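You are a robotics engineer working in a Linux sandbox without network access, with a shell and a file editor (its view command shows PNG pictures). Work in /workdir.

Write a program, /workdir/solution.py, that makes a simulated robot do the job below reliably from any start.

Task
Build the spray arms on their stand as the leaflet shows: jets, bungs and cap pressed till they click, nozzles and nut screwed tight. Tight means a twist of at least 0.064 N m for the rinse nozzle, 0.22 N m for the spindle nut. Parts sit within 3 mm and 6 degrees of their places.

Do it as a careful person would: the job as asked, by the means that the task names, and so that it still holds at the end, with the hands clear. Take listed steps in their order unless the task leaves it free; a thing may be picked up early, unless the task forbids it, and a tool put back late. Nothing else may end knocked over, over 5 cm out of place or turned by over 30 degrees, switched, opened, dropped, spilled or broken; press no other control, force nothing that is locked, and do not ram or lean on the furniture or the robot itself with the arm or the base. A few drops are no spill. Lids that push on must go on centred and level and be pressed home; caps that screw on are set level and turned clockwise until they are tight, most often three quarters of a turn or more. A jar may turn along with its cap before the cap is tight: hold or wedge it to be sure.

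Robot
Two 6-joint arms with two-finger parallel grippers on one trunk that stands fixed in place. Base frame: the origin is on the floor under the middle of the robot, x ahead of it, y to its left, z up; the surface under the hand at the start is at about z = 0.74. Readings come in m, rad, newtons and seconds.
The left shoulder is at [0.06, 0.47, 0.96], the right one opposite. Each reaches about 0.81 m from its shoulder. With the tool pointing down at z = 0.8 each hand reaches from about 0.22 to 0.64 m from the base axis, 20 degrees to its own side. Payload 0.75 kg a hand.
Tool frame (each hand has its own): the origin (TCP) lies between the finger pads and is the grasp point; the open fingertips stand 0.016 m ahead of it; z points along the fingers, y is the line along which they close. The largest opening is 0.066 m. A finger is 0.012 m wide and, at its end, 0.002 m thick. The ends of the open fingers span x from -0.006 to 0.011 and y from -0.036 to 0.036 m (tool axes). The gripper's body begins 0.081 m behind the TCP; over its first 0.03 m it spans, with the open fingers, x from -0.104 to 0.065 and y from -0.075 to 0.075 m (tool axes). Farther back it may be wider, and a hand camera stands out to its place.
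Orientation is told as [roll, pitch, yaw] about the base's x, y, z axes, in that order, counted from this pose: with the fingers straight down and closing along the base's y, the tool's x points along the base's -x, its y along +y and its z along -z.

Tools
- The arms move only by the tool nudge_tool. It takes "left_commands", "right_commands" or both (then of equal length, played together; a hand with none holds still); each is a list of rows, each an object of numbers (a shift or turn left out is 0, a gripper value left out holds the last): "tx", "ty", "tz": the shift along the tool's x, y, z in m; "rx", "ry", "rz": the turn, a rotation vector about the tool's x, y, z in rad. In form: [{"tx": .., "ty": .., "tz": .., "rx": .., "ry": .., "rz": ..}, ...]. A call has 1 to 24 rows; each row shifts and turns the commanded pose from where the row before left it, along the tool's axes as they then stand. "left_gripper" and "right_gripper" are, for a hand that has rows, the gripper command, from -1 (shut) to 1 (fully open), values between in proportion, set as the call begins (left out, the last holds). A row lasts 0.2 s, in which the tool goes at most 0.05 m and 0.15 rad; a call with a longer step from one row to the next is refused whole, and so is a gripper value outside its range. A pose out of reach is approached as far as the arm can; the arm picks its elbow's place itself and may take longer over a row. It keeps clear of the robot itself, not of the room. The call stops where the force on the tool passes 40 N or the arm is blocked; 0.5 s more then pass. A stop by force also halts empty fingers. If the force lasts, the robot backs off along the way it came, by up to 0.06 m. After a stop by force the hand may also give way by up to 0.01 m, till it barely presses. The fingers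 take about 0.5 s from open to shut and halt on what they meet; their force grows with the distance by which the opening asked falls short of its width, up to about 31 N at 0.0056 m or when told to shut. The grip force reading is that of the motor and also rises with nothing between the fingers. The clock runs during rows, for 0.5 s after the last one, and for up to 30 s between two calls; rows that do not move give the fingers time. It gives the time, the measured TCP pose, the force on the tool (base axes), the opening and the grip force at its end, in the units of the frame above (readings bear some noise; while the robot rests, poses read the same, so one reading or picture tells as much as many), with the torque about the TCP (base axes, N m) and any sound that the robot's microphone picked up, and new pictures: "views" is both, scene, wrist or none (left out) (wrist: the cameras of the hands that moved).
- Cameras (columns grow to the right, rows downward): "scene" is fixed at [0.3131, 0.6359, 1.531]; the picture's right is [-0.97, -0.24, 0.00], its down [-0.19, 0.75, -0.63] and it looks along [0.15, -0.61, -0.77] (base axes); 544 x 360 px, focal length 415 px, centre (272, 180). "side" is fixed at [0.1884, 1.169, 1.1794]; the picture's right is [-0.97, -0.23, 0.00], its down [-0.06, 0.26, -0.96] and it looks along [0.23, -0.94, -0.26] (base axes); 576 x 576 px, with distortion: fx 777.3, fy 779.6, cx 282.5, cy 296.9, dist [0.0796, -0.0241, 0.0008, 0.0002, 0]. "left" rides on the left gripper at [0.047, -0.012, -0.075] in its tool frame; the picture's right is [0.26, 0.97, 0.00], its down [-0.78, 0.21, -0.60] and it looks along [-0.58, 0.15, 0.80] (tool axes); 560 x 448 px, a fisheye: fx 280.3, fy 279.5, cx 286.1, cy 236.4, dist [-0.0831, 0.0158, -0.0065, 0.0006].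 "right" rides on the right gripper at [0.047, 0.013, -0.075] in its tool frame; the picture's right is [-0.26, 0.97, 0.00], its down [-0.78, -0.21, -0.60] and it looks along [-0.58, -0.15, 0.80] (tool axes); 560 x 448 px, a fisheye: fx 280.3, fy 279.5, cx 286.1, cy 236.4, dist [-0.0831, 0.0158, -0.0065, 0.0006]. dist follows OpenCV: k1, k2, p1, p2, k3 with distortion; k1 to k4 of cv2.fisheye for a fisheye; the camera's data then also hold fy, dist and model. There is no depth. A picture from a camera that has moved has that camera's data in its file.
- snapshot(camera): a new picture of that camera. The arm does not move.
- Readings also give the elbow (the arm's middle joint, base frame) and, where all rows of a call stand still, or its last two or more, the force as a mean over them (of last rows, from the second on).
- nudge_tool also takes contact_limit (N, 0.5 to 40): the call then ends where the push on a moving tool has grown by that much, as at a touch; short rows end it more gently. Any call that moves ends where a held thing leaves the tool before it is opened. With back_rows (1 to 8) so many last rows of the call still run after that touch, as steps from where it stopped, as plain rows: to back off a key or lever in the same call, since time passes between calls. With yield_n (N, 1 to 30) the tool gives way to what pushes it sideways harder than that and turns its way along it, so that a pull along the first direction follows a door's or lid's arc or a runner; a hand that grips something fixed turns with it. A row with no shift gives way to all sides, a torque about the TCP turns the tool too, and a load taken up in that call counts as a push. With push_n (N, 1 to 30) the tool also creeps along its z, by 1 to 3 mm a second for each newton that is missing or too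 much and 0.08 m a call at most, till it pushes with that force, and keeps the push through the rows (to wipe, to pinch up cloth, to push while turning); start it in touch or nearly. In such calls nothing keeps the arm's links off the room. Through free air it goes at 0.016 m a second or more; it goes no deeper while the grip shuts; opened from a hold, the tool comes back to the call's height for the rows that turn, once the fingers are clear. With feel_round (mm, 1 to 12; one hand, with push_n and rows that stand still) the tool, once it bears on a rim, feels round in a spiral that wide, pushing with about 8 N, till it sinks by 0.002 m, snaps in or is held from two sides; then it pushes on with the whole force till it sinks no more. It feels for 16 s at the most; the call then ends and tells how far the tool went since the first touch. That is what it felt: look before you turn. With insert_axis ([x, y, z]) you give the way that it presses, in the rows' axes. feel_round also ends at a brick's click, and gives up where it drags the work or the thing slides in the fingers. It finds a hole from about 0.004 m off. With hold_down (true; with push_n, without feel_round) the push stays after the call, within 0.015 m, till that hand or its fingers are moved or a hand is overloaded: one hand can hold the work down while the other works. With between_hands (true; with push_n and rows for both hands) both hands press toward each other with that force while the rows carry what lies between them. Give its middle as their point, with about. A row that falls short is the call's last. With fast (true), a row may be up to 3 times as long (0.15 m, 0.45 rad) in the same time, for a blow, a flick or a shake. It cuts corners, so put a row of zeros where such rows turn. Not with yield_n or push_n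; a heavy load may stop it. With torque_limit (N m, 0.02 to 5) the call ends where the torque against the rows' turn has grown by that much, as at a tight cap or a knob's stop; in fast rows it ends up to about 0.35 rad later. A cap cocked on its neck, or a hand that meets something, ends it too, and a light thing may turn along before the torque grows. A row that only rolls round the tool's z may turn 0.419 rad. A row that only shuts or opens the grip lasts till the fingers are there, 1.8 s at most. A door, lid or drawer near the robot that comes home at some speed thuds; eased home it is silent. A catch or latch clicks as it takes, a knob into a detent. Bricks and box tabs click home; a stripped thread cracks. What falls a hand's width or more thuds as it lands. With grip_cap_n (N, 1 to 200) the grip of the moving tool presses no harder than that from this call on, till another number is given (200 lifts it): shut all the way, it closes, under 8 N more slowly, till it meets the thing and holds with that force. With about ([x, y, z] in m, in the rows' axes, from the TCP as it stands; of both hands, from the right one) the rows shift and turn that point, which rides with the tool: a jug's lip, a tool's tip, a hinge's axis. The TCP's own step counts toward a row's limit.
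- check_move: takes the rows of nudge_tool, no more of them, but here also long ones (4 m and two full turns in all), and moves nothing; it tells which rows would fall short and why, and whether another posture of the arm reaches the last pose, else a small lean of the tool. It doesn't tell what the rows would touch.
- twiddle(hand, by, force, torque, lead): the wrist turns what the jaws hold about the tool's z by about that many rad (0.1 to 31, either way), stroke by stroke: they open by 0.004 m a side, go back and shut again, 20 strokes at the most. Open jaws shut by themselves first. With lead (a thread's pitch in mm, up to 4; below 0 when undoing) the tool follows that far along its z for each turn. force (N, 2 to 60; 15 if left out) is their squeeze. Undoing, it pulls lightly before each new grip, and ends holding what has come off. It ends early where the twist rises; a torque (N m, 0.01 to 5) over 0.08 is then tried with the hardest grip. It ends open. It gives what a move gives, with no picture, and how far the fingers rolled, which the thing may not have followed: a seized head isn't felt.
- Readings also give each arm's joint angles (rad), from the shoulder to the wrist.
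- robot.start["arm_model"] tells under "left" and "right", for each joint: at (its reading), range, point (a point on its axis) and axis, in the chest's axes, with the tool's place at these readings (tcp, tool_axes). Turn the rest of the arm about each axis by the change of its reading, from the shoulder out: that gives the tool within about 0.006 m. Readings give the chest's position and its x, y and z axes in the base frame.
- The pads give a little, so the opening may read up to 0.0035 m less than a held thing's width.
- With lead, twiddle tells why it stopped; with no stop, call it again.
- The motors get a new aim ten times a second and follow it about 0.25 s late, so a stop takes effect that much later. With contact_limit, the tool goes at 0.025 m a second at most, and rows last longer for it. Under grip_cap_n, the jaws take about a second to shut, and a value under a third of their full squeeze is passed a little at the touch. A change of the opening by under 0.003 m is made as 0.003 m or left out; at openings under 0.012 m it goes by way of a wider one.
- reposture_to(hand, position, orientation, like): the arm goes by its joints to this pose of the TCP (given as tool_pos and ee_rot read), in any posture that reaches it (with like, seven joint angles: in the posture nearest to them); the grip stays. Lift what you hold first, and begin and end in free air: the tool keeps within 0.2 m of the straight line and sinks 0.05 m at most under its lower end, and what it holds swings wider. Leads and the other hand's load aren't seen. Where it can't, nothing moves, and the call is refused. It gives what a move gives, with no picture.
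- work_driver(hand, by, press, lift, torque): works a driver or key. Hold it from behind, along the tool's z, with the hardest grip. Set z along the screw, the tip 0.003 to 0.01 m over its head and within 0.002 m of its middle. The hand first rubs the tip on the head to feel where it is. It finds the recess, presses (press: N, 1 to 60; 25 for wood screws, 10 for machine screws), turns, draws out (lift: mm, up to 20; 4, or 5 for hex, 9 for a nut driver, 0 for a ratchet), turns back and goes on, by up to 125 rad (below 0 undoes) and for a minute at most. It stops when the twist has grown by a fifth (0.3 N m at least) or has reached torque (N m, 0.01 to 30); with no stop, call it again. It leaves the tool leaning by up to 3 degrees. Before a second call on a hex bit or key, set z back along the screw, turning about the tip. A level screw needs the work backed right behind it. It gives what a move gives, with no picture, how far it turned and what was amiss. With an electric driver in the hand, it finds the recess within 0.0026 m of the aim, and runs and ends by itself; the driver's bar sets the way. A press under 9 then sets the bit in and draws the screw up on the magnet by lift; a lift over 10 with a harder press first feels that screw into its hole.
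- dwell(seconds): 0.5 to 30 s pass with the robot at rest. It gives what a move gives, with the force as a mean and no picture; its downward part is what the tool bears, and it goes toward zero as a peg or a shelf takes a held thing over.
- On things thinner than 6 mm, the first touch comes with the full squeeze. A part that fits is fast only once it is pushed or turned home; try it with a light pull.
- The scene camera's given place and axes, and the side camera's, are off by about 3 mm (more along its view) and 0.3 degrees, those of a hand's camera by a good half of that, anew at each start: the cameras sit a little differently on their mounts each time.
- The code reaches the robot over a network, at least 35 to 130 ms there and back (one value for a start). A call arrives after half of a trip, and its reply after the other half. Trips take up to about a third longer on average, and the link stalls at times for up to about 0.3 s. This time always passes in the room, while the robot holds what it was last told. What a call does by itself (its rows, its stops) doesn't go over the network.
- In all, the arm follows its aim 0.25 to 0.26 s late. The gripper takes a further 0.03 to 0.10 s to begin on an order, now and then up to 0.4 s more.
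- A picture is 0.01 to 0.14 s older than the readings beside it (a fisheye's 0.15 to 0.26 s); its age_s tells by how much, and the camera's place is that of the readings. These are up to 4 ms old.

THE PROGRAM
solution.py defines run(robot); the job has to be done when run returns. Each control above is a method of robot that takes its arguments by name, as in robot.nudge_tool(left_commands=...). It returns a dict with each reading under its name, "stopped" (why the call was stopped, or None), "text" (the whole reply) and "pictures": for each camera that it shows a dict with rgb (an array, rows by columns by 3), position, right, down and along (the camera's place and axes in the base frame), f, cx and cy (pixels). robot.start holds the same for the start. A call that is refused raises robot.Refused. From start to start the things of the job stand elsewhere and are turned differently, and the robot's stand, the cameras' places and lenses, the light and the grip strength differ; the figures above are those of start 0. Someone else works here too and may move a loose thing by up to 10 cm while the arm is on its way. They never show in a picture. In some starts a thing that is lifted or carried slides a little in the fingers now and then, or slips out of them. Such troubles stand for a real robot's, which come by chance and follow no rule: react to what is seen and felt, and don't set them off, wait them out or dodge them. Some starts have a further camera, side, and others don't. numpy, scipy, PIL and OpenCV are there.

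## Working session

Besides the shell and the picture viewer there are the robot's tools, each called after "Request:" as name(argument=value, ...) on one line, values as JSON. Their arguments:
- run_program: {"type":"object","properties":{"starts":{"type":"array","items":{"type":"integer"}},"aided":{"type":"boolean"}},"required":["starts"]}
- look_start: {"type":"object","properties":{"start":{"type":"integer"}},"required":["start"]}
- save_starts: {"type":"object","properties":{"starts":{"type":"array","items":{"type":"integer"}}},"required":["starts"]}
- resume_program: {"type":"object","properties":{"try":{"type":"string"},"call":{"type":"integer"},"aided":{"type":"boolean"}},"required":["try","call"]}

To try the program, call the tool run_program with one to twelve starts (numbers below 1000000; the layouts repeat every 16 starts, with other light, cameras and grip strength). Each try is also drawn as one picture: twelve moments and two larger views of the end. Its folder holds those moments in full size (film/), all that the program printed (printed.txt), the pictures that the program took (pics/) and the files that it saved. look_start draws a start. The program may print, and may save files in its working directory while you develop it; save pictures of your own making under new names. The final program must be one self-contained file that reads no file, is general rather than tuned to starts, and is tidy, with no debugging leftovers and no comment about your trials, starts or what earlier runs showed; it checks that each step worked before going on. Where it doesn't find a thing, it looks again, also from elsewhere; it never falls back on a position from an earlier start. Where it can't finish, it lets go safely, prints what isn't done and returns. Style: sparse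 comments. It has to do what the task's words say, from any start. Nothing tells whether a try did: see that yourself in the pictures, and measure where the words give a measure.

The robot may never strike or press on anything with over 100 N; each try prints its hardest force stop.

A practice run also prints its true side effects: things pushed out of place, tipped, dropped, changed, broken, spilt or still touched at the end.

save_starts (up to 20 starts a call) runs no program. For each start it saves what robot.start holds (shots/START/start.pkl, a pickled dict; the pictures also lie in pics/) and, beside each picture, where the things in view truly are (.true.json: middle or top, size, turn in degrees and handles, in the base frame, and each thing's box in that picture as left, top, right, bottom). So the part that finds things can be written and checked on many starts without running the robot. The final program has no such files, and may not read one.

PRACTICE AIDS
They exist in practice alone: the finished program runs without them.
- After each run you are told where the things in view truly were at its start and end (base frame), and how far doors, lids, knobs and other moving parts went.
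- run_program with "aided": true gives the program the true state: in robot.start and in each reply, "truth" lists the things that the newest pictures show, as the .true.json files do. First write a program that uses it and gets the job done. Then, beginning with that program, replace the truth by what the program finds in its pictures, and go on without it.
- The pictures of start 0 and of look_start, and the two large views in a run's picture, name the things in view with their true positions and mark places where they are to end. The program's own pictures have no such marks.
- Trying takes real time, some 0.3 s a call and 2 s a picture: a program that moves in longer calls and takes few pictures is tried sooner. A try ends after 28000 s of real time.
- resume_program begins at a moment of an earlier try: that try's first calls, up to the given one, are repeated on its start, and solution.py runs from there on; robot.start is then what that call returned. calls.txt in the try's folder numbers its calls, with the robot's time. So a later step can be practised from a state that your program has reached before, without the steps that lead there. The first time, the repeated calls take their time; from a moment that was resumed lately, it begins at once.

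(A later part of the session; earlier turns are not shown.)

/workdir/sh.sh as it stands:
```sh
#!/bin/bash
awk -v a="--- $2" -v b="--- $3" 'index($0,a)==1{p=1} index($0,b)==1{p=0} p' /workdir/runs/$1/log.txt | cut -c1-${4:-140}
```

```bash
cd /workdir; ./sh.sh 032_start9 s003 s005 220; ./sh.sh 032_start13 s003 s005 220;  cat exp/dbg.py
```

```text
--- s003 call 47 t 142 cpu 32
pick R ring(440,-231,753 t0 h0 tr1) 4  @47 142s
  fit#3 pick 0.92 68 [-1.  -0.7 -0.4  8.6 -4.5 -0. ] 
  settle [-0.2 -1.3 -0.3] [ 0.4 -0.9  0.1]
  grip 22.0 w30.4 g23 F[-2. -1.  2.]
  fit#4 check_held 0.85 47 [-0.9 -0.4  1.   0.1  2.7 -0.2] 
  -> True [438,-231,796 y-260 t20] cost 0.4
place R goal ring x0 z24  @52 153s
  fit#5 check_held 0.87 48 [ 0.3  0.  -0.8 -1.5 14.7  0.6] 
  fit#6 fit_stand 0.84 337 [-0.1 -0.1  0.8  0.9  3.4  1.6  0.1  0.1 -3.4] 
  insert R goal ring x0 z24 [399,-4,763 y0 t0] False  @53 157s
    settle [ 0.5 -0.8 -0.8]
    lead [ -0.    0.3 -12.5] w30.4 g24 F[-5. -4. -1.]
    sunk [-0.6  1.1 89.3]
    -> True [-0.9 -0.1  0.3] [398,-5,781 y-239 t21] w30.4 g24 F[-0. -1.  6.]
  grip 39.9 w40.6 g5 F[-3. -3.  7.]
  heard None stopped stopped in row 3 (right hand): the held thing left the tool; the commanded pose is now the measured one @59
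  !! Trouble the right arm fell short: stopped in row 3 (right hand): the held thing left the tool; the commanded pose is now the measured one
recover   @60 168s
--- s004 call 62 t 170 cpu 33
press_again goal ring x0 z24  @62 170s
  !! Trouble no hand can press the ring
recover   @62 170s
--- s003 call 65 t 165 cpu 30
pick R ring(440,-270,754 t0 h-0 tr1) 4  @65 165s
  fit#5 pick 0.96 71 [-0.2 -0.3 -0.8  5.8 -1.3 -0. ] 
  settle [-0.9 -0.3  0.5]
  grip 22.0 w30.1 g28 F[-5. -2.  1.]
  fit#6 check_held 0.88 46 [-1.2 -0.3 -0.1 -0.6 23.1  0.1] 
  -> True [442,-271,797 y80 t20] cost 0.4
place R goal ring x0 z24  @69 174s
  fit#7 check_held 0.81 42 [ 0.1  0.  -0.3 -1.3  7.3  0.5] 
  fit#8 fit_stand 0.86 381 [-0.3 -0.5  0.1  2.   0.4  0.7 -0.6  0.1 -0.3] 
  insert R goal ring x0 z24 [369,-24,764 y-107 t0] False  @70 179s
    settle [-0.7 -0.3 -1.2]
    lead [ -0.8   0.5 -11.7] w30.1 g27 F[-2. -3.  1.]
    sunk [-0.7 -0.4 90.6]
    -> True [ 0.3 -0.7  0.5] [369,-26,781 y-227 t22] w30.1 g28 F[-1. -3.  7.]
  grip 39.6 w40.3 g2 F[0. 0. 7.]
  heard None stopped stopped in row 3 (right hand): the held thing left the tool; the commanded pose is now the measured one @76
  !! Trouble the right arm fell short: stopped in row 3 (right hand): the held thing left the tool; the commanded pose is now the measured one
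recover   @77 190s
--- s004 call 79 t 192 cpu 31
press_again goal ring x0 z24  @79 192s
  !! Trouble no hand can press the ring
recover   @79 192s
import pickle,time,sys,os,traceback,functools
np.set_printoptions(precision=1,suppress=True,linewidth=250)
class D: calls=0; depth=0; job=None; t=0; quiet=0; n=0; truth=[]; log=None; pic=0
def say(*a): _print('  '*D.depth+' '.join(map(str,a)),file=D.log,flush=True)
def names():
    g=globals(); out={id(v):k for k,v in g.items() if isinstance(v,Kind) or (isinstance(v,type) and v.__module__==Kind.__module__)}
    out.update({id(t):'TRAYS[%d]'%i for i,t in enumerate(TRAYS)}); return out
class Pk(pickle.Pickler):
    def persistent_id(s,o):
        if o is D.robot: return 'D.robot'
        if isinstance(o,dict) and 'rgb' in o: return 'None'
        return s.names.get(id(o))
class Un(pickle.Unpickler):
    def persistent_load(s,k): return eval(k)
def dump(o,f):
    with open(f,'wb') as h: p=Pk(h); p.names=names(); p.dump(o)
def tiltof(T): return round(np.arcsin(np.clip(-T[2,0],-1,1))/DEG)
def nice(v):
    if isinstance(v,Arm): return v.side[0].upper()
    if isinstance(v,Goal): return 'goal %s x%d z%d'%(v.kind.name,v.local[0,3]*1e3,v.local[2,3]*1e3)
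    if isinstance(v,Thing): return '%s(%.0f,%.0f,%.0f t%.0f h%.0f tr%d)'%(v.kind.name,*v.middle*1e3,np.arccos(np.clip(v.T[2,2],-1,1))/DEG,heading(v.T[:3,2 if v.lying else 0])/DEG,v.trust)
    if isinstance(v,Station): return nice(v.thing)
    if isinstance(v,Kind): return v.name
    if isinstance(v,np.ndarray) and v.shape==(4,4): return '[%.0f,%.0f,%.0f y%.0f t%d]'%(*v[:3,3]*1e3,heading(v[:3,1])/DEG-90,tiltof(v))
    if isinstance(v,(list,tuple)): return '['+','.join(map(nice,v[:8]))+']' if len(v)<9 else '[%d]'%len(v)
    if isinstance(v,(Eye,Fit,World)): return ''
    if isinstance(v,np.ndarray): return str(v*1e3)
    if isinstance(v,float): return '%.3g'%v
    return str(v)
def traced(owner,name,after=None,quiet=False):
    f=getattr(owner,name) if owner else globals()[name]
    @functools.wraps(f)
    def g(*a,**k):
        say('%s %s  @%d %.0fs'%(name,' '.join(nice(v) for v in a[bool(owner):]),D.calls,D.t)); D.depth+=1; D.quiet+=quiet
        try:
            r=f(*a,**k)
            if after: after(r,*a)
            return r
        except Exception as e:
            if not hasattr(e,'told'): e.told=1; say('!!',type(e).__name__,str(e)[:300])
            raise
        finally: D.depth-=1; D.quiet-=quiet
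    if owner: setattr(owner,name,g)
    else: globals()[name]=g
def overlay(fit,name):
    eye=fit.sights[0].eye; pts=[]
    for g in fit.sights:
        if g.eye is eye and hasattr(g,'hit') and len(g.hit)==len(g.P) and len(g.P): pts+=list(zip(g.pixels(fit.x),g.hit))
    if not pts: return
    U=np.array([p[0] for p in pts]); lo=np.maximum(U.min(0)-25,0).astype(int); hi=np.minimum(U.max(0)+25,eye.size).astype(int); s=min(400/max(hi-lo),4)
    im=cv2.resize(eye.tone[lo[1]:hi[1],lo[0]:hi[0],::-1],None,fx=s,fy=s,interpolation=cv2.INTER_CUBIC)
    for uv,hit in pts: cv2.circle(im,tuple(np.round((uv-lo+.5)*s*4-2).astype(int).tolist()),4,(0,230,0) if hit else (0,0,255),-1,cv2.LINE_AA,2)
    cv2.imwrite(name,im)
_refine=Fit.refine
def refine(s,*a):
    _refine(s,*a)
    if not D.quiet:
        f=sys._getframe(1); who=f.f_code.co_name
        if who in('fit_in','fitted'): who=f.f_back.f_code.co_name
        D.pic+=1; say('fit#%d %s %.2f %d'%(D.pic,who,s.share,s.count),s.x[:(9 if who=='fit_stand' else 6)]*1e3,(s.x[9:]*1e3 if who=='fit_stand' and len(s.x)>9 else ''))
        if s.share<.68 or who=='behold': overlay(s,'f%03d_%s.jpg'%(D.pic,who))
    return s
Fit.refine=refine
def spy(robot):
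    class Spy:
        Refused=robot.Refused; start=robot.start
        def __getattr__(s,name):
            def call(**k):
                D.calls+=1; r=getattr(robot,name)(**k); D.t=r.get('time',D.t)
                if r.get('truth'): D.truth=r['truth']
                if r.get('heard') or r.get('stopped'): say('heard',r.get('heard'),'stopped',str(r.get('stopped'))[:160],'@%d'%D.calls)
                extra=[l for l in r['text'].split('\n') if 'short' in l or 'reach' in l]
                if extra: say('text',extra[0][:200])
                return r
            return call
    return Spy()
def truth_near(kind,p,r=.02):
    return [(np.round(np.array(t['centre'])*1e3,1).tolist(),t['tilt'],t['yaw']) for t in D.truth if kind.name.split()[0] in t['name'] and norm(np.array(t['centre'][:2])-p[:2])<r]
def hand(a): r=a.reply; return 'w%.1f g%.0f F%s'%(a.opening*1e3,r[a.side+'_grip_force'],np.round(r[a.side+'_contact_force']))
_twist=Arm.twist
def twist(a):
    t=_twist(a); say('twist %.3f'%t,hand(a),(apply(a.pose,PAD)-D.point)*1e3); return t
Arm.twist=twist
_settle=Arm.settle
def settle(a,goal,point,*k,**kw):
    D.point=apply(goal,point); D.track=[]; D.tp=point; first=(D.point-apply(a.pose,point))*1e3; 
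    try: _settle(a,goal,point,*k,**kw)
    finally: say('settle',*(D.track or [first,'ok'])); D.track=None
Arm.settle=settle
_follow=Arm.follow
def follow(a,*k,**kw):
    _follow(a,*k,**kw)
    if D.track is not None: D.track.append((D.point-apply(a.pose,D.tp))*1e3)
Arm.follow=follow; D.track=None; D.seat=None
_sink=Arm.sink
def sink(a,point,depth):
    _sink(a,point,depth)
    if D.seat is not None: say('sunk',apply(inv(D.seat)@a.pose,point)*1e3)
Arm.sink=sink
_work=Arm.work_in
def work_in(a,point,f):
    _work(a,point,f)
    if D.seat is not None: say('worked',apply(inv(D.seat)@a.pose,point)*1e3)
Arm.work_in=work_in
_insert=Job.insert
def insert(j,a,g,seat,f):
    D.seat=seat
    try: return _insert(j,a,g,seat,f)
    finally: D.seat=None
Job.insert=insert
_lead_to=Arm.lead_to
def lead_to(a,*k):
    p=apply(a.pose,PAD); _lead_to(a,*k); say('lead',(apply(a.pose,PAD)-p)*1e3,hand(a))
Arm.lead_to=lead_to
_grip=Arm.grip
def grip(a,o,*k,**kw): _grip(a,o,*k,**kw); say('grip %.1f'%(o*1e3),hand(a))
Arm.grip=grip
def parts(r,j,*a): say('stand',nice(j.world.stand),'trays',nice(j.world.trays)); say(' '.join(nice(t) for t in j.world.loose))
traced(Hands,'survey',parts,True); traced(Hands,'search',parts,True)
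traced(Hands,'inspect',lambda r,j,p:say('->',nice(j.world.loose[-1:]),'lost' if p in j.world.phantoms else ''),True)
traced(Hands,'seek_stand',lambda r,j,*a:say('->',nice(j.world.stand)),True)
traced(Hands,'pick',lambda r,j,a,s,g:say('->',r,nice(a.pose),'cost %.1f'%s.cost[j.arms.index(a),g]))
traced(Hands,'set_down'); traced(Hands,'recover')
traced(Job,'haul',lambda r,j:say('->',nice(j.world.stand),'strain %.1f'%strain(j.world,j.arms,j.world.stand.T))); traced(Job,'pull'); traced(Job,'place'); traced(Job,'press_again'); traced(Job,'screw'); traced(Arm,'feel_down')
traced(Job,'insert',lambda r,j,a,g,seat,f:say('->',r,apply(inv(seat)@a.pose,j.held.T[:3,3])*1e3,nice(a.pose),hand(a)))
traced(Job,'examine',lambda r,j,a,g:say('=> filled',g.filled,'done',g.done,'proud %.1f'%(g.proud*1e3),truth_near(g.kind,j.world.seated(g).middle)))
traced(None,'best_stroke',lambda r,*a:say('->',nice(r)))
traced(None,'best_haul',lambda r,*a:say('->',nice(r)))
_attempt=Job.attempt
def attempt(j,action,*a):
    if D.t>2800: raise RuntimeError('time cap')
    D.n+=1; dump((j,D.calls,D.pic),'s%03d.pkl'%D.n); say('--- s%03d call %d t %.0f cpu %.0f'%(D.n,D.calls,D.t,time.process_time())); return _attempt(j,action,*a)
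Job.attempt=attempt
_print=print
def print(*a,**k):
    if k or not isinstance(a[0],Exception): _print(*a,**k)
RESUME=None
def run(robot):
    D.log=open('log.txt','w'); D.robot=spy(robot)
    try:
        if RESUME:
            job,D.calls,D.pic=Un(open('/workdir/runs/%s/s%03d.pkl'%RESUME,'rb')).load(); D.n=RESUME[1]-1
            job.survey=lambda:None
            if RESUME[1]>2: job.haul=lambda:None
            Job.survey,Job.haul=job.__dict__.pop('survey') and (lambda s:None),(lambda s:None) if job.__dict__.pop('haul',0) else Job.haul
        else: job=Job(D.robot)
        if RESUME and RESUME[1]>2: job.first_heading=0
        job.build(); job.attempt(job.park)
        undone=[g.kind.name for g in job.world.goals if not g.done]; say('END',undone,D.t); print('undone',undone,'t %.0f'%D.t)
    except Exception:
        say(traceback.format_exc()); print(traceback.format_exc()[-600:])
```

```bash
cd /workdir; ./sh.sh 032_start1 s012 s018 170
```

```text
--- s012 call 253 t 575 cpu 51
pick L bung(619,264,754 t0 h0 tr1) 1  @253 575s
  fit#66 pick 0.92 79 [ -1.1   0.2   0.2  -0.  -13.1   0. ] 
  settle [-0.8  0.9 -1.7] [ 1.   0.1 -0.2]
  grip 12.0 w20.5 g25 F[-6.  3.  2.]
  fit#67 check_held 0.84 43 [ 0.1  0.1 -1.  -3.  -5.6  0.2] 
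  -> True [620,263,801 y-10 t5] cost 0.3
place L goal bung x136 z10  @259 592s
  fit#68 check_held 0.80 41 [ 0.   0.  -0.  -1.2 -3.8  0.1] 
  fit#69 fit_stand 0.95 336 [ 0.2  0.4  0.7 -1.5  1.5  0.5 -0.3  0.2 -0. ] [-0.3 -0.  -0.6 -5.2]
  insert L goal bung x136 z10 [418,161,781 y-269 t0] False  @260 596s
    settle [-1.3  0.  -1.1] [-0.7  0.2 -0.2] [-0.3  0.5  0.7]
    lead [ 0.1  0.3 -4.9] w20.5 g25 F[-3.  4.  3.]
    sunk [-0.2 -0.2  6.4]
    worked [ 0.6 -0.1  2.8]
    -> True [ 0.6 -0.1  2.8] [420,162,811 y42 t5] w20.5 g25 F[0. 0. 7.]
  grip 30.0 w30.4 g0 F[-0.  0.  0.]
  examine L goal bung x136 z10  @267 609s
    fit#70 fit_stand 0.89 336 [-0.   0.3 -0.3  2.3  3.   0.1 -0.3 -0.   0.6] [-0.1  0.5 -0.8  6.9]
    fit#71 behold 0.34 28 [ 0.  -0.   0.2  1.1  4.6  0. ] 
    fit#72 behold 0.33 29 [  -2.4   -1.3    3.3  -60.8 -163.5   -0. ] 
    fit#73 fit_stand 0.89 522 [-0.2  0.1  0.3 -1.3 -1.3 -0.3 -0.2 -0.2  0.1] [-0.4 -0.1 -0.6  7.7]
    fit#74 behold 0.28 18 [ -0.1  -0.1  -6.3   6.2 -10.4   0. ] 
    fit#75 behold 0.41 28 [ -2.1   0.4  -9.  -28.  -94.9  -0. ] 
    fit#76 fit_stand 0.90 427 [ 0.1 -0.3 -0.1  4.1 -2.9  1.3  0.3  0.1 -3.1] [ 0.   0.3 -0.7 11.3]
    fit#77 behold 0.25 16 [ 0.   0.2 -8.7 -6.2  2.8  0. ] 
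    fit#78 behold 0.34 26 [   4.     1.3   -5.8 -391.5  411.5   -0.1] 
    => filled False done False proud 0.0 []
--- s013 call 271 t 624 cpu 54
inspect bung(417,161,792 t0 h91 tr0)  @271 624s
  -> [bung(464,197,753 t90 h11 tr2)] 
--- s014 call 273 t 633 cpu 56
pick L bung(619,219,754 t0 h0 tr1) 2  @273 633s
  fit#79 pick 0.91 79 [ -1.3   0.3   0.2  -1.5 -11.5  -0. ] 
  settle [-1.4 -1.1  0.6] [-0.6  0.1 -0.6]
  grip 12.0 w20.5 g26 F[-2.  1.  2.]
  fit#80 check_held 0.92 48 [  0.1   0.1  -0.6  -2.7 -12.8   0.5] 
  -> True [620,219,802 y-20 t10] cost 0.3
place L goal bung x136 z10  @278 646s
  fit#81 check_held 0.83 43 [ 0.2 -0.1 -0.3 -3.3  8.6  0.5] 
  fit#82 fit_stand 0.94 324 [ 0.1  0.2  0.8 -0.3  2.3 -0.3 -0.2  0.1  1.3] [-0.4  0.3 -0.6  8.1]
  insert L goal bung x136 z10 [416,160,781 y-268 t0] False  @279 650s
    settle [-0.6 -0.3  0.8]
    lead [ 1.6  0.3 -4.3] w20.5 g26 F[-2.  4.  2.]
    sunk [ 0.6 -2.2  6.9]
    worked [ 1.  -2.1  4. ]
    -> True [ 1.  -2.1  4. ] [420,163,813 y41 t10] w20.5 g26 F[-2.  1.  7.]
  grip 30.0 w30.7 g0 F[-0.  0. -0.]
  examine L goal bung x136 z10  @284 659s
    fit#83 fit_stand 0.90 342 [-0.3  0.3 -0.  -1.3 -0.8 -0.8 -0.3 -0.3  2.1] [ 0.   0.4 -0.7  4. ]
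    fit#84 behold 0.28 23 [-0.   0.   0.2 -2.  -0.6 -0. ] 
    fit#85 behold 0.42 34 [  1.8   1.1  -2.5 190.6 -57.    0. ] 
    fit#86 fit_stand 0.89 528 [-0.1 -0.   0.5 -1.1 -1.6  0.1  0.  -0.1 -0.2] [-0.3 -0.3 -0.6  5.5]
    fit#87 behold 0.19 12 [-0.2 -0.1 -6.9  3.9 -7.9  0. ] 
    fit#88 behold 0.33 27 [ -0.1  -2.1  -2.3 394.9  28.3   0. ] 
    fit#89 fit_stand 0.88 395 [ 0.1 -0.3  0.4  5.  -2.6  1.3  0.3  0.1 -3.2] [ 0.2  0.1 -0.7  7.7]
    fit#90 behold 0.25 16 [  0.    0.2  -8.7 -10.    3.6   0. ] 
    fit#91 behold 0.41 32 [  1.2   1.3  -6.7 -67.3 547.4  -0. ] 
    => filled False done False proud 0.0 []
--- s015 call 288 t 675 cpu 60
inspect bung(418,161,792 t0 h91 tr0)  @288 675s
  -> [bung(409,239,753 t90 h-123 tr2)] 
--- s016 call 290 t 683 cpu 62
pick L bung(409,239,753 t90 h-123 tr2) 60  @290 683s
  fit#92 pick 0.90 80 [-0.2 -0.1 -0.4 13.4 -8.8 -2.7] 
  settle [ 0.  -0.4 -1.9] [-0.9 -0.6  0.6] [ 0.1  1.4 -0.6] [ 0.8 -0.7 -0.1]
  grip 12.0 w20.5 g26 F[-1. -0.  1.]
  fit#93 check_held 0.90 43 [-0.7  0.1 -2.4 -1.6 -2.  -2.8] 
  -> True [404,234,794 y57 t30] cost 1.1
place L goal bung x136 z10  @297 701s
  fit#94 check_held 0.92 45 [ 0.1 -0.1 -0.3 -0.2  3.1 -0.1] 
  fit#95 fit_stand 0.85 695 [  0.3   0.5  -0.8  -2.9 -11.4   0.5  -0.5   0.3   1.5] [ 0.5 -0.2 -0.6  6.2]
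  insert L goal bung x136 z10 [415,161,782 y-268 t0] False  @300 713s
    settle [ 0.7 -0.6  0.5] [-0.8 -0.2  0.5] [-1.6 -0.9 -0.1]
    lead [ 0.4 -0.9 -6.3] w20.5 g26 F[-2.  1.  4.]
    sunk [-0.  -2.   5.8]
    worked [-0.3 -2.6  1.7]
    -> True [-0.3 -2.6  1.7] [409,165,801 y-208 t-59] w20.5 g26 F[-0.  0.  6.]
  grip 30.0 w30.4 g0 F[-0.  0.  7.]
  examine L goal bung x136 z10  @307 725s
    fit#96 fit_stand 0.91 707 [-0.2 -0.2 -0.5 -3.   1.  -1.   0.2 -0.3  2. ] [-0.4 -1.  -1.1  0.5]
    fit#97 behold 0.75 63 [ -0.9   0.2   0.4  -4.2 -44.8  -0. ] 
    => filled True done False proud 3.8 [([420.0, 161.0, 797.0], 8, 73.0)]
--- s017 call 309 t 733 cpu 65
press_again goal bung x136 z10  @309 733s
  fit#98 fit_stand 0.77 399 [ 0.1  0.2  0.6  1.1 -0.4  0.7 -0.2  0.1 -0.9] [ 0.5 -0.4 -0.6  1.7]
  grip 0.0 w0.0 g23 F[ 2. -2. -1.]
  settle [-1.2  0.1 -0.2] [ 0.   0.3 -1.3]
  lead [ 2.8 -1.8 -3.9] w0.0 g23 F[-4.  4.  8.]
  lead [ 0.4  1.6 -3.3] w0.0 g22 F[-2.  2. 18.]
  lead [ 0.1 -0.1 -0.2] w0.0 g22 F[-2.  3. 23.]
  lead [ 0.   0.  -0.1] w0.0 g23 F[-0.  2. 26.]
  lead [ 0.3  0.1 -0. ] w0.0 g22 F[ 2.  0. 30.]
  lead [-0.  -0.  -0.1] w0.0 g23 F[ 1.  1. 31.]
  lead [ 0.1 -0.1  0.2] w0.0 g22 F[-2.  2. 12.]
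  examine L goal bung x136 z10  @322 757s
    fit#99 fit_stand 0.85 408 [ 0.3 -0.3  0.2  2.4  0.1  1.7  0.3  0.2 -2.9] [ 0.1  0.3 -0.5 10.1]
    fit#100 behold 0.16 10 [ 0.1  0.2 -8.9 -6.2  5.9  0. ] 
    fit#101 behold 0.28 19 [  0.5   1.4  -9.2 -21.8 292.9   0. ] 
    fit#102 fit_stand 0.89 305 [-0.1  0.3 -0.2 -2.4  0.2 -0.3 -0.3 -0.1  1.7] [ 0.1  0.4 -1.   7.1]
    fit#103 behold 0.24 20 [ -0.4  -0.3   1.3   9.8 -20.7   0. ] 
    fit#104 behold 0.40 34 [  -0.8   -0.2   -0.1    7.5 -153.6    0. ] 
    fit#105 fit_stand 0.84 711 [ 0.  -0.5  0.6  0.3 -1.9  0.4  0.5 -0.  -0.2] [ 0.2 -0.  -0.5  7.3]
    fit#106 behold 0.19 16 [ 0.1 -0.  -2.8  1.7  3.2  0. ] 
    fit#107 behold 0.28 27 [  -1.4   -1.9    3.3    6.4 -295.5    0. ] 
    => filled False done False proud 0.0 []
```

```bash
cd /workdir; ./sh.sh 032_start7 s013 s016 170; diff old/v3/k_job.py src/k_job.py | head -150
```

```text
--- s013 call 189 t 468 cpu 58
pick L bung(521,211,756 t0 h0 tr1) 0  @189 468s
  fit#55 pick 0.92 79 [ -1.1   0.4  -1.2  -4.9 -20.3   0. ] 
  settle [-1.   1.3 -0.4] [0.3 1.2 0.3] [-0.4 -0.3 -0. ]
  grip 12.0 w20.4 g27 F[-4.  2.  1.]
  fit#56 check_held 0.81 42 [ -0.1   0.   -0.1   1.  -17.9   0. ] 
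  -> True [524,211,802 y-30 t0] cost 0.1
place L goal bung x-136 z10  @196 484s
  fit#57 check_held 0.69 36 [-0.3  0.   0.5  0.2 10.9  0. ] 
  fit#58 check_held 0.65 34 [-0.4  0.   0.8 -0.7 16.8  0. ] 
  fit#59 fit_stand 0.86 441 [ 0.5  0.1  1.   1.9  7.5  0.4  0.3 -0.4  1.9] [-0.7 -0.  -0.4 -2.8]
  insert L goal bung x-136 z10 [444,101,781 y-111 t0] False  @197 490s
    settle [-0.6  0.7 -0.9] [ 0.1  0.3 -0.8]
    lead [ 1.3 -0.3 -6.5] w20.4 g27 F[-3.  4.  4.]
    sunk [0.1 1.2 6.3]
    worked [-0.   1.3  3.3]
    -> True [-0.   1.3  3.3] [444,98,812 y-121 t0] w20.4 g27 F[-2.  2.  8.]
  grip 29.9 w30.4 g0 F[-0.  0.  2.]
  examine L goal bung x-136 z10  @203 499s
    fit#60 fit_stand 0.82 642 [-0.4  0.2  1.2  0.9  1.6 -0.6  0.1  0.4 -2.4] [-0.2  0.4 -0.3  4.3]
    fit#61 behold 0.41 34 [ 0.  -0.2  0.9 11.4  4.6  0. ] 
    fit#62 behold 0.39 33 [-0.5  0.5 -1.  99.  12.9 -0. ] 
    fit#63 fit_stand 0.85 432 [-0.7 -0.2 -0.   3.7 -5.  -1.2 -0.4  0.6 -3. ] [-0.2 -0.1 -0.7  5.1]
    fit#64 behold 0.37 31 [ 0.8 -0.2  2.1  7.  24.9  0. ] 
    fit#65 behold 0.47 40 [ 0.7 -0.4  0.9 97.4 54.5 -0. ] 
    fit#66 fit_stand 0.81 408 [ 0.4 -0.6 -0.2  0.8  7.  -0.  -0.4 -0.6  5. ] [ 0.5  0.2 -0.7 -3.9]
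    fit#67 behold 0.30 26 [ 0.1  0.  -1.3 -0.1  6.  -0. ] 
    fit#68 behold 0.39 34 [  -1.    -0.5    0.2 -294.8    0.2   -0. ] 
    => filled False done False proud 0.0 [([445.0, 105.0, 799.0], 45, 1.0)]
--- s014 call 207 t 514 cpu 61
inspect bung(444,101,792 t0 h-111 tr0)  @207 514s
  -> [spacer(498,-219,748 t0 h0 tr1)] lost
--- s015 call 209 t 525 cpu 64
pick L bung(630,87,748 t0 h0 tr1) 6  @209 525s
  fit#69 pick 0.92 80 [ -0.5  -0.2  -0.3  -5.4 -11.7   0. ] 
  settle [ 1.3 -1.5 -0.9] [ 1.   0.4 -1.7] [-0.2  0.1  0.6]
  grip 12.0 w21.4 g31 F[-6.  3.  2.]
  fit#70 check_held 0.52 32 [  0.2   0.1  -0.2  -3.2 -21.8   1.8] 
  fit#71 check_held 0.76 45 [  0.5  -0.1  -0.9 -78.5 -20.8  43.9] 
  -> True [625,90,793 y-30 t29] cost 1.0
place L goal bung x-136 z10  @215 540s
  fit#72 check_held 0.74 41 [-0.2 -0.  -0.4  7.2 16.6 -4.1] 
  fit#73 fit_stand 0.85 439 [-0.6  0.2  0.1  1.7 -1.9  0.3  0.   0.6 -3.7] [-0.  -0.2 -0.8 11.5]
  insert L goal bung x-136 z10 [444,101,781 y-110 t0] False  @216 544s
    settle [-0.1  1.5  0.7] [ 2.7 -1.5  4.5] [ 2.  -1.4  1.8]
    lead [ 1.8 -1.5 -2.9] w20.4 g28 F[-2.  3.  3.]
    sunk [ 0.1 -0.2  7.3]
    worked [-0.9  0.9  4.5]
    -> True [-0.9  0.9  4.5] [444,103,812 y-21 t29] w20.4 g28 F[-1.  2.  8.]
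  grip 29.9 w30.6 g0 F[-1.  0.  3.]
  examine L goal bung x-136 z10  @223 555s
    fit#74 fit_stand 0.91 308 [-0.3 -0.1 -0.8  1.2 -3.9 -0.4 -0.2  0.2 -1.1] [ 0.4 -0.2 -1.   2. ]
    fit#75 behold 0.19 12 [ 0.  -0.2 -7.4 10.8  1.   0. ] 
    fit#76 behold 0.29 20 [ -1.5  -2.1  -8.3  90.8 -47.6   0. ] 
    fit#77 fit_stand 0.92 441 [ 0.5 -0.2  0.6  1.3  3.4 -0.9 -0.  -0.6  2.3] [ 0.3  0.3 -0.6  0.8]
    fit#78 behold 0.20 17 [-0.  -0.   1.5  1.3 -3.2 -0. ] 
    fit#79 behold 0.30 24 [   0.4   -0.2   -2.1   97.8 -266.6    0. ] 
    fit#80 fit_stand 0.78 668 [-0.2  0.6  1.1 -0.7 -1.  -0.1  0.5  0.4 -2.1] [-0.2  0.3 -0.2  5.1]
    fit#81 behold 0.11 9 [-0.1  0.  -2.  -0.3 -1.4 -0. ] 
    fit#82 behold 0.24 23 [  1.9  -2.5   2.9  14.7 308.1  -0. ] 
    => filled False done False proud 0.0 []
178,182c178,181
<         tool = grasps(seen)[0][choice]
<         arm.settle(tool, PAD, (MM, 1.2 * MM), opening=width + PLAY)
<         world.loose.remove(part)
<         self.held, self.origin = Thing(kind, inv(arm.pose) @ seen.T), seen
<         self.held.T[1, 3] -= self.held.middle[1]
---
>         part.T, part.trust = seen.T, 0
>         arm.settle(grasps(seen, station.slide)[0][choice], PAD, (MM, 1.2 * MM), opening=width + PLAY)
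>         held = Thing(kind, inv(arm.pose) @ seen.T)
>         held.T[1, 3] -= held.middle[1]
184c183
<         if not self.holding(arm) or not -4.5 * MM < arm.opening - width < 3 * MM:
---
>         if not arm.holding or not -4.5 * MM < arm.opening - width < 3 * MM:
186c185,186
<         arm.weight = kind.weight
---
>         world.loose.remove(part)
>         self.held, self.origin, arm.weight = held, seen, kind.weight
191,194d190
<     def holding(self, arm):
<         kind = self.held.kind
<         return arm.opening > span(kind, grip_of(self.held.T[:3, 2])) - kind.squeeze + 1.2 * MM
< 
196c192,193
<         arm.grip(min(max(arm.opening, 5 * MM) + PLAY + 1.5 * MM, OPEN))
---
>         if arm.holding:
>             arm.grip(min(arm.opening + PLAY + 1.5 * MM, OPEN))
207c204,206
<         self.check_held(self.travel(arm, raised(tool, 25 * MM)))
---
>         eye = self.travel(arm, raised(tool, 25 * MM))
>         with contextlib.suppress(Trouble):
>             self.check_held(eye)
211c210,211
<         arm.settle(tool, PAD, (3 * MM, 1.5 * MM), 2)
---
>         with contextlib.suppress(Trouble):
>             arm.settle(tool, PAD, (3 * MM, 1.5 * MM), 2)
222c222
<         if self.held and self.holding(arm):
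---
>         if self.held and arm.holding:
288c288
<             cost += 0.05 * np.abs(arm.joints(tools) - arm.q).max(1) - CROSS * (tools[:, :3, 1] * outward).sum(1) ** 2
---
>             cost += 0.05 * np.abs(arm.joints(tools) - arm.q).max(1) - 0.3 * (tools[:, :3, 1] * outward).sum(1) ** 2
293c293,294
<                 if kind.click:
---
>                 # a bung tips its bar, so it goes in straight only if it is pressed when let go
>                 if kind.click and kind is not BUNG:
320,321c321,328
<         misses, inside = [], kind.loose + 2.2 * MM if goal.carrier else goal.entry - 2.5 * MM
<         while now()[2] > inside and len(misses) < PECKS:
---
>         def entered():
>             aside, height = norm(now()[:2]), now()[2]
>             if goal.carrier:
>                 return "snap" in arm.sounds or height + 1.5 * max(aside - 2 * MM, 0) < kind.loose + 2.2 * MM
>             return height < goal.entry - 2.5 * MM
> 
>         misses = []
>         while not entered() and len(misses) < 4:
325,327c332,334
<             if now()[2] > inside:
<                 arm.work_in(tip)
<             if feel and now()[2] > inside:
---
>             if not entered() or kind is BUNG:
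>                 arm.work_in(tip, 6.5 if kind is BUNG else 4.5)
>             if feel and not entered():
330,335c337,344
<         step = -1.0 if goal.carrier else SPINDLE_STEP - goal.local[2, 3]
<         if (now()[2] < inside and (step < 3 * MM or lower(max(step - 8 * MM, -2 * MM), step - 2.5 * MM, True))
<                 and (goal.carrier or lower(kind.loose - 2 * MM, kind.loose + 3 * MM, feel)) and norm(now()[:2]) < 4 * MM):
<             return True
<         arm.follow(arm.line(tool(goal.entry + 12 * MM), 0.008), learn=False)
<         return False
---
>         there = entered()
>         if there and not goal.carrier:
>             step = SPINDLE_STEP - goal.local[2, 3]
>             there = ((step < 3 * MM or lower(max(step - 8 * MM, -2 * MM), step - 2.5 * MM, True))
>                      and lower(kind.loose - 2 * MM, kind.loose + 3 * MM, feel) and norm(now()[:2]) < 4 * MM)
>         if not there:
>             arm.follow(arm.line(tool(goal.entry + 12 * MM), 0.008), learn=False)
>         return there
338c347,348
<         rest = arm.aim
---
>         """Presses harder and harder till it clicks."""
>         rest, start = arm.aim, apply(arm.pose, point)
341,342c351,353
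<                 if "snap" not in arm.sounds:
<                     arm.lead_to(rest + arm.give(arm.q, -EZ * share * goal.kind.click, point), (0.5, 1, 1))
---
>                 if "snap" in arm.sounds or arm.force > 31 or norm(apply(arm.pose, point) - start) > 11 * MM:
>                     break
>                 arm.lead_to(rest + arm.give(arm.q, -EZ * share * goal.kind.click, point), (0.5, 1, 1))
410d420
<             arm.sync()
421c431,433
<             for doubt, shift, lean in ((0, 0.4 * MM, 0.02), (0.12, 2 * MM, 0.01 if kind.length else 0.2)) * bool(stand):
---
>             if not stand:
>                 continue
>             for doubt, shift, lean in ((0, 0.4 * MM, 0.02), (0.12, 2 * MM, 0.01 if kind.length else 0.2)):
436c448,449
<         goal.filled = T is not None and norm(T[:2, 3]) < 2.5 * MM and T[2, 3] < kind.loose + (5 if kind.click else 3.5) * MM
---
>         highest = 6.8 * MM if kind.click else kind.loose + 3.5 * MM
>         goal.filled = T is not None and norm(T[:2, 3]) < 2.5 * MM and T[2, 3] < highest
439c452
<             goal.done = goal.proud < (2.5 * MM if goal.done else 0.6 * kind.loose * (goal.tries > 1))
---
>             goal.done = goal.proud < (2.5 if goal.done else min(0.7 * (goal.tries - 1), 1.5)) * MM
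465,466c478,480
<             for goal in vacant * all(part.kind is not kind or not part.trust for part in world.loose):
<                 self.examine(self.nearest(world.pose(goal)[:3, 3]), goal)
---
>             if not any(part.kind is kind and part.trust for part in world.loose):
>                 for goal in vacant:
>                     self.examine(self.nearest(world.pose(goal)[:3, 3]), goal)
```

```bash
cd /workdir; cat bt.py; ls runs | sed 's/_start.*//' | uniq -c | tail -15
```

```text
import glob,re,sys,numpy as np
rows={}
for run in sys.argv[1:]:
  for f in glob.glob('runs/%s_start*/log.txt'%run):
    g=None
    for l in open(f):
        s=l.strip()
        if s.startswith('examine'): g=s.split()[3:5]; x=None
        if 'behold' in s and s.startswith('fit#'): x=np.array(s[s.index('[')+1:s.index(']')].split(),float)
        if s.startswith('=> filled True done True') and g[0] in('jet','bung'):
            t=eval(s[s.index('['):]); X=int(g[1][1:])
            if t: rows.setdefault((g[0],abs(X)),[]).append((t[0][1],x[4]*np.sign(X),x[3],t[0][0][2],x[2]))
for k,v in sorted(rows.items()):
    v=np.array(v); print(k,len(v),'true tilt',np.bincount(v[:,0].astype(int)),'lean out %.0f+-%.0f  side %.0f+-%.0f'%(v[:,1].mean(),v[:,1].std(),v[:,2].mean(),v[:,2].std()),'z',np.unique(v[:,3],return_counts=True))
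    if k[0]=='bung': print(sorted(map(tuple,v[:,:3].round().tolist())))
      1 018
      1 019
      1 020
      1 021
      1 022
      1 023
     12 024
      6 025
      3 026
      3 027
     10 028
     12 029
      1 030
      1 031
     12 032
```

```bash
cd /workdir; python3 bt.py 026 027 028 029 2>&1 | cut -c1-220 | head -80
```

```text
Traceback (most recent call last):
  File "/workdir/bt.py", line 12, in <module>
    if t: rows.setdefault((g[0],abs(X)),[]).append((t[0][1],x[4]*np.sign(X),x[3],t[0][0][2],x[2]))
                                                            ~^^^
TypeError: 'NoneType' object is not subscriptable
```

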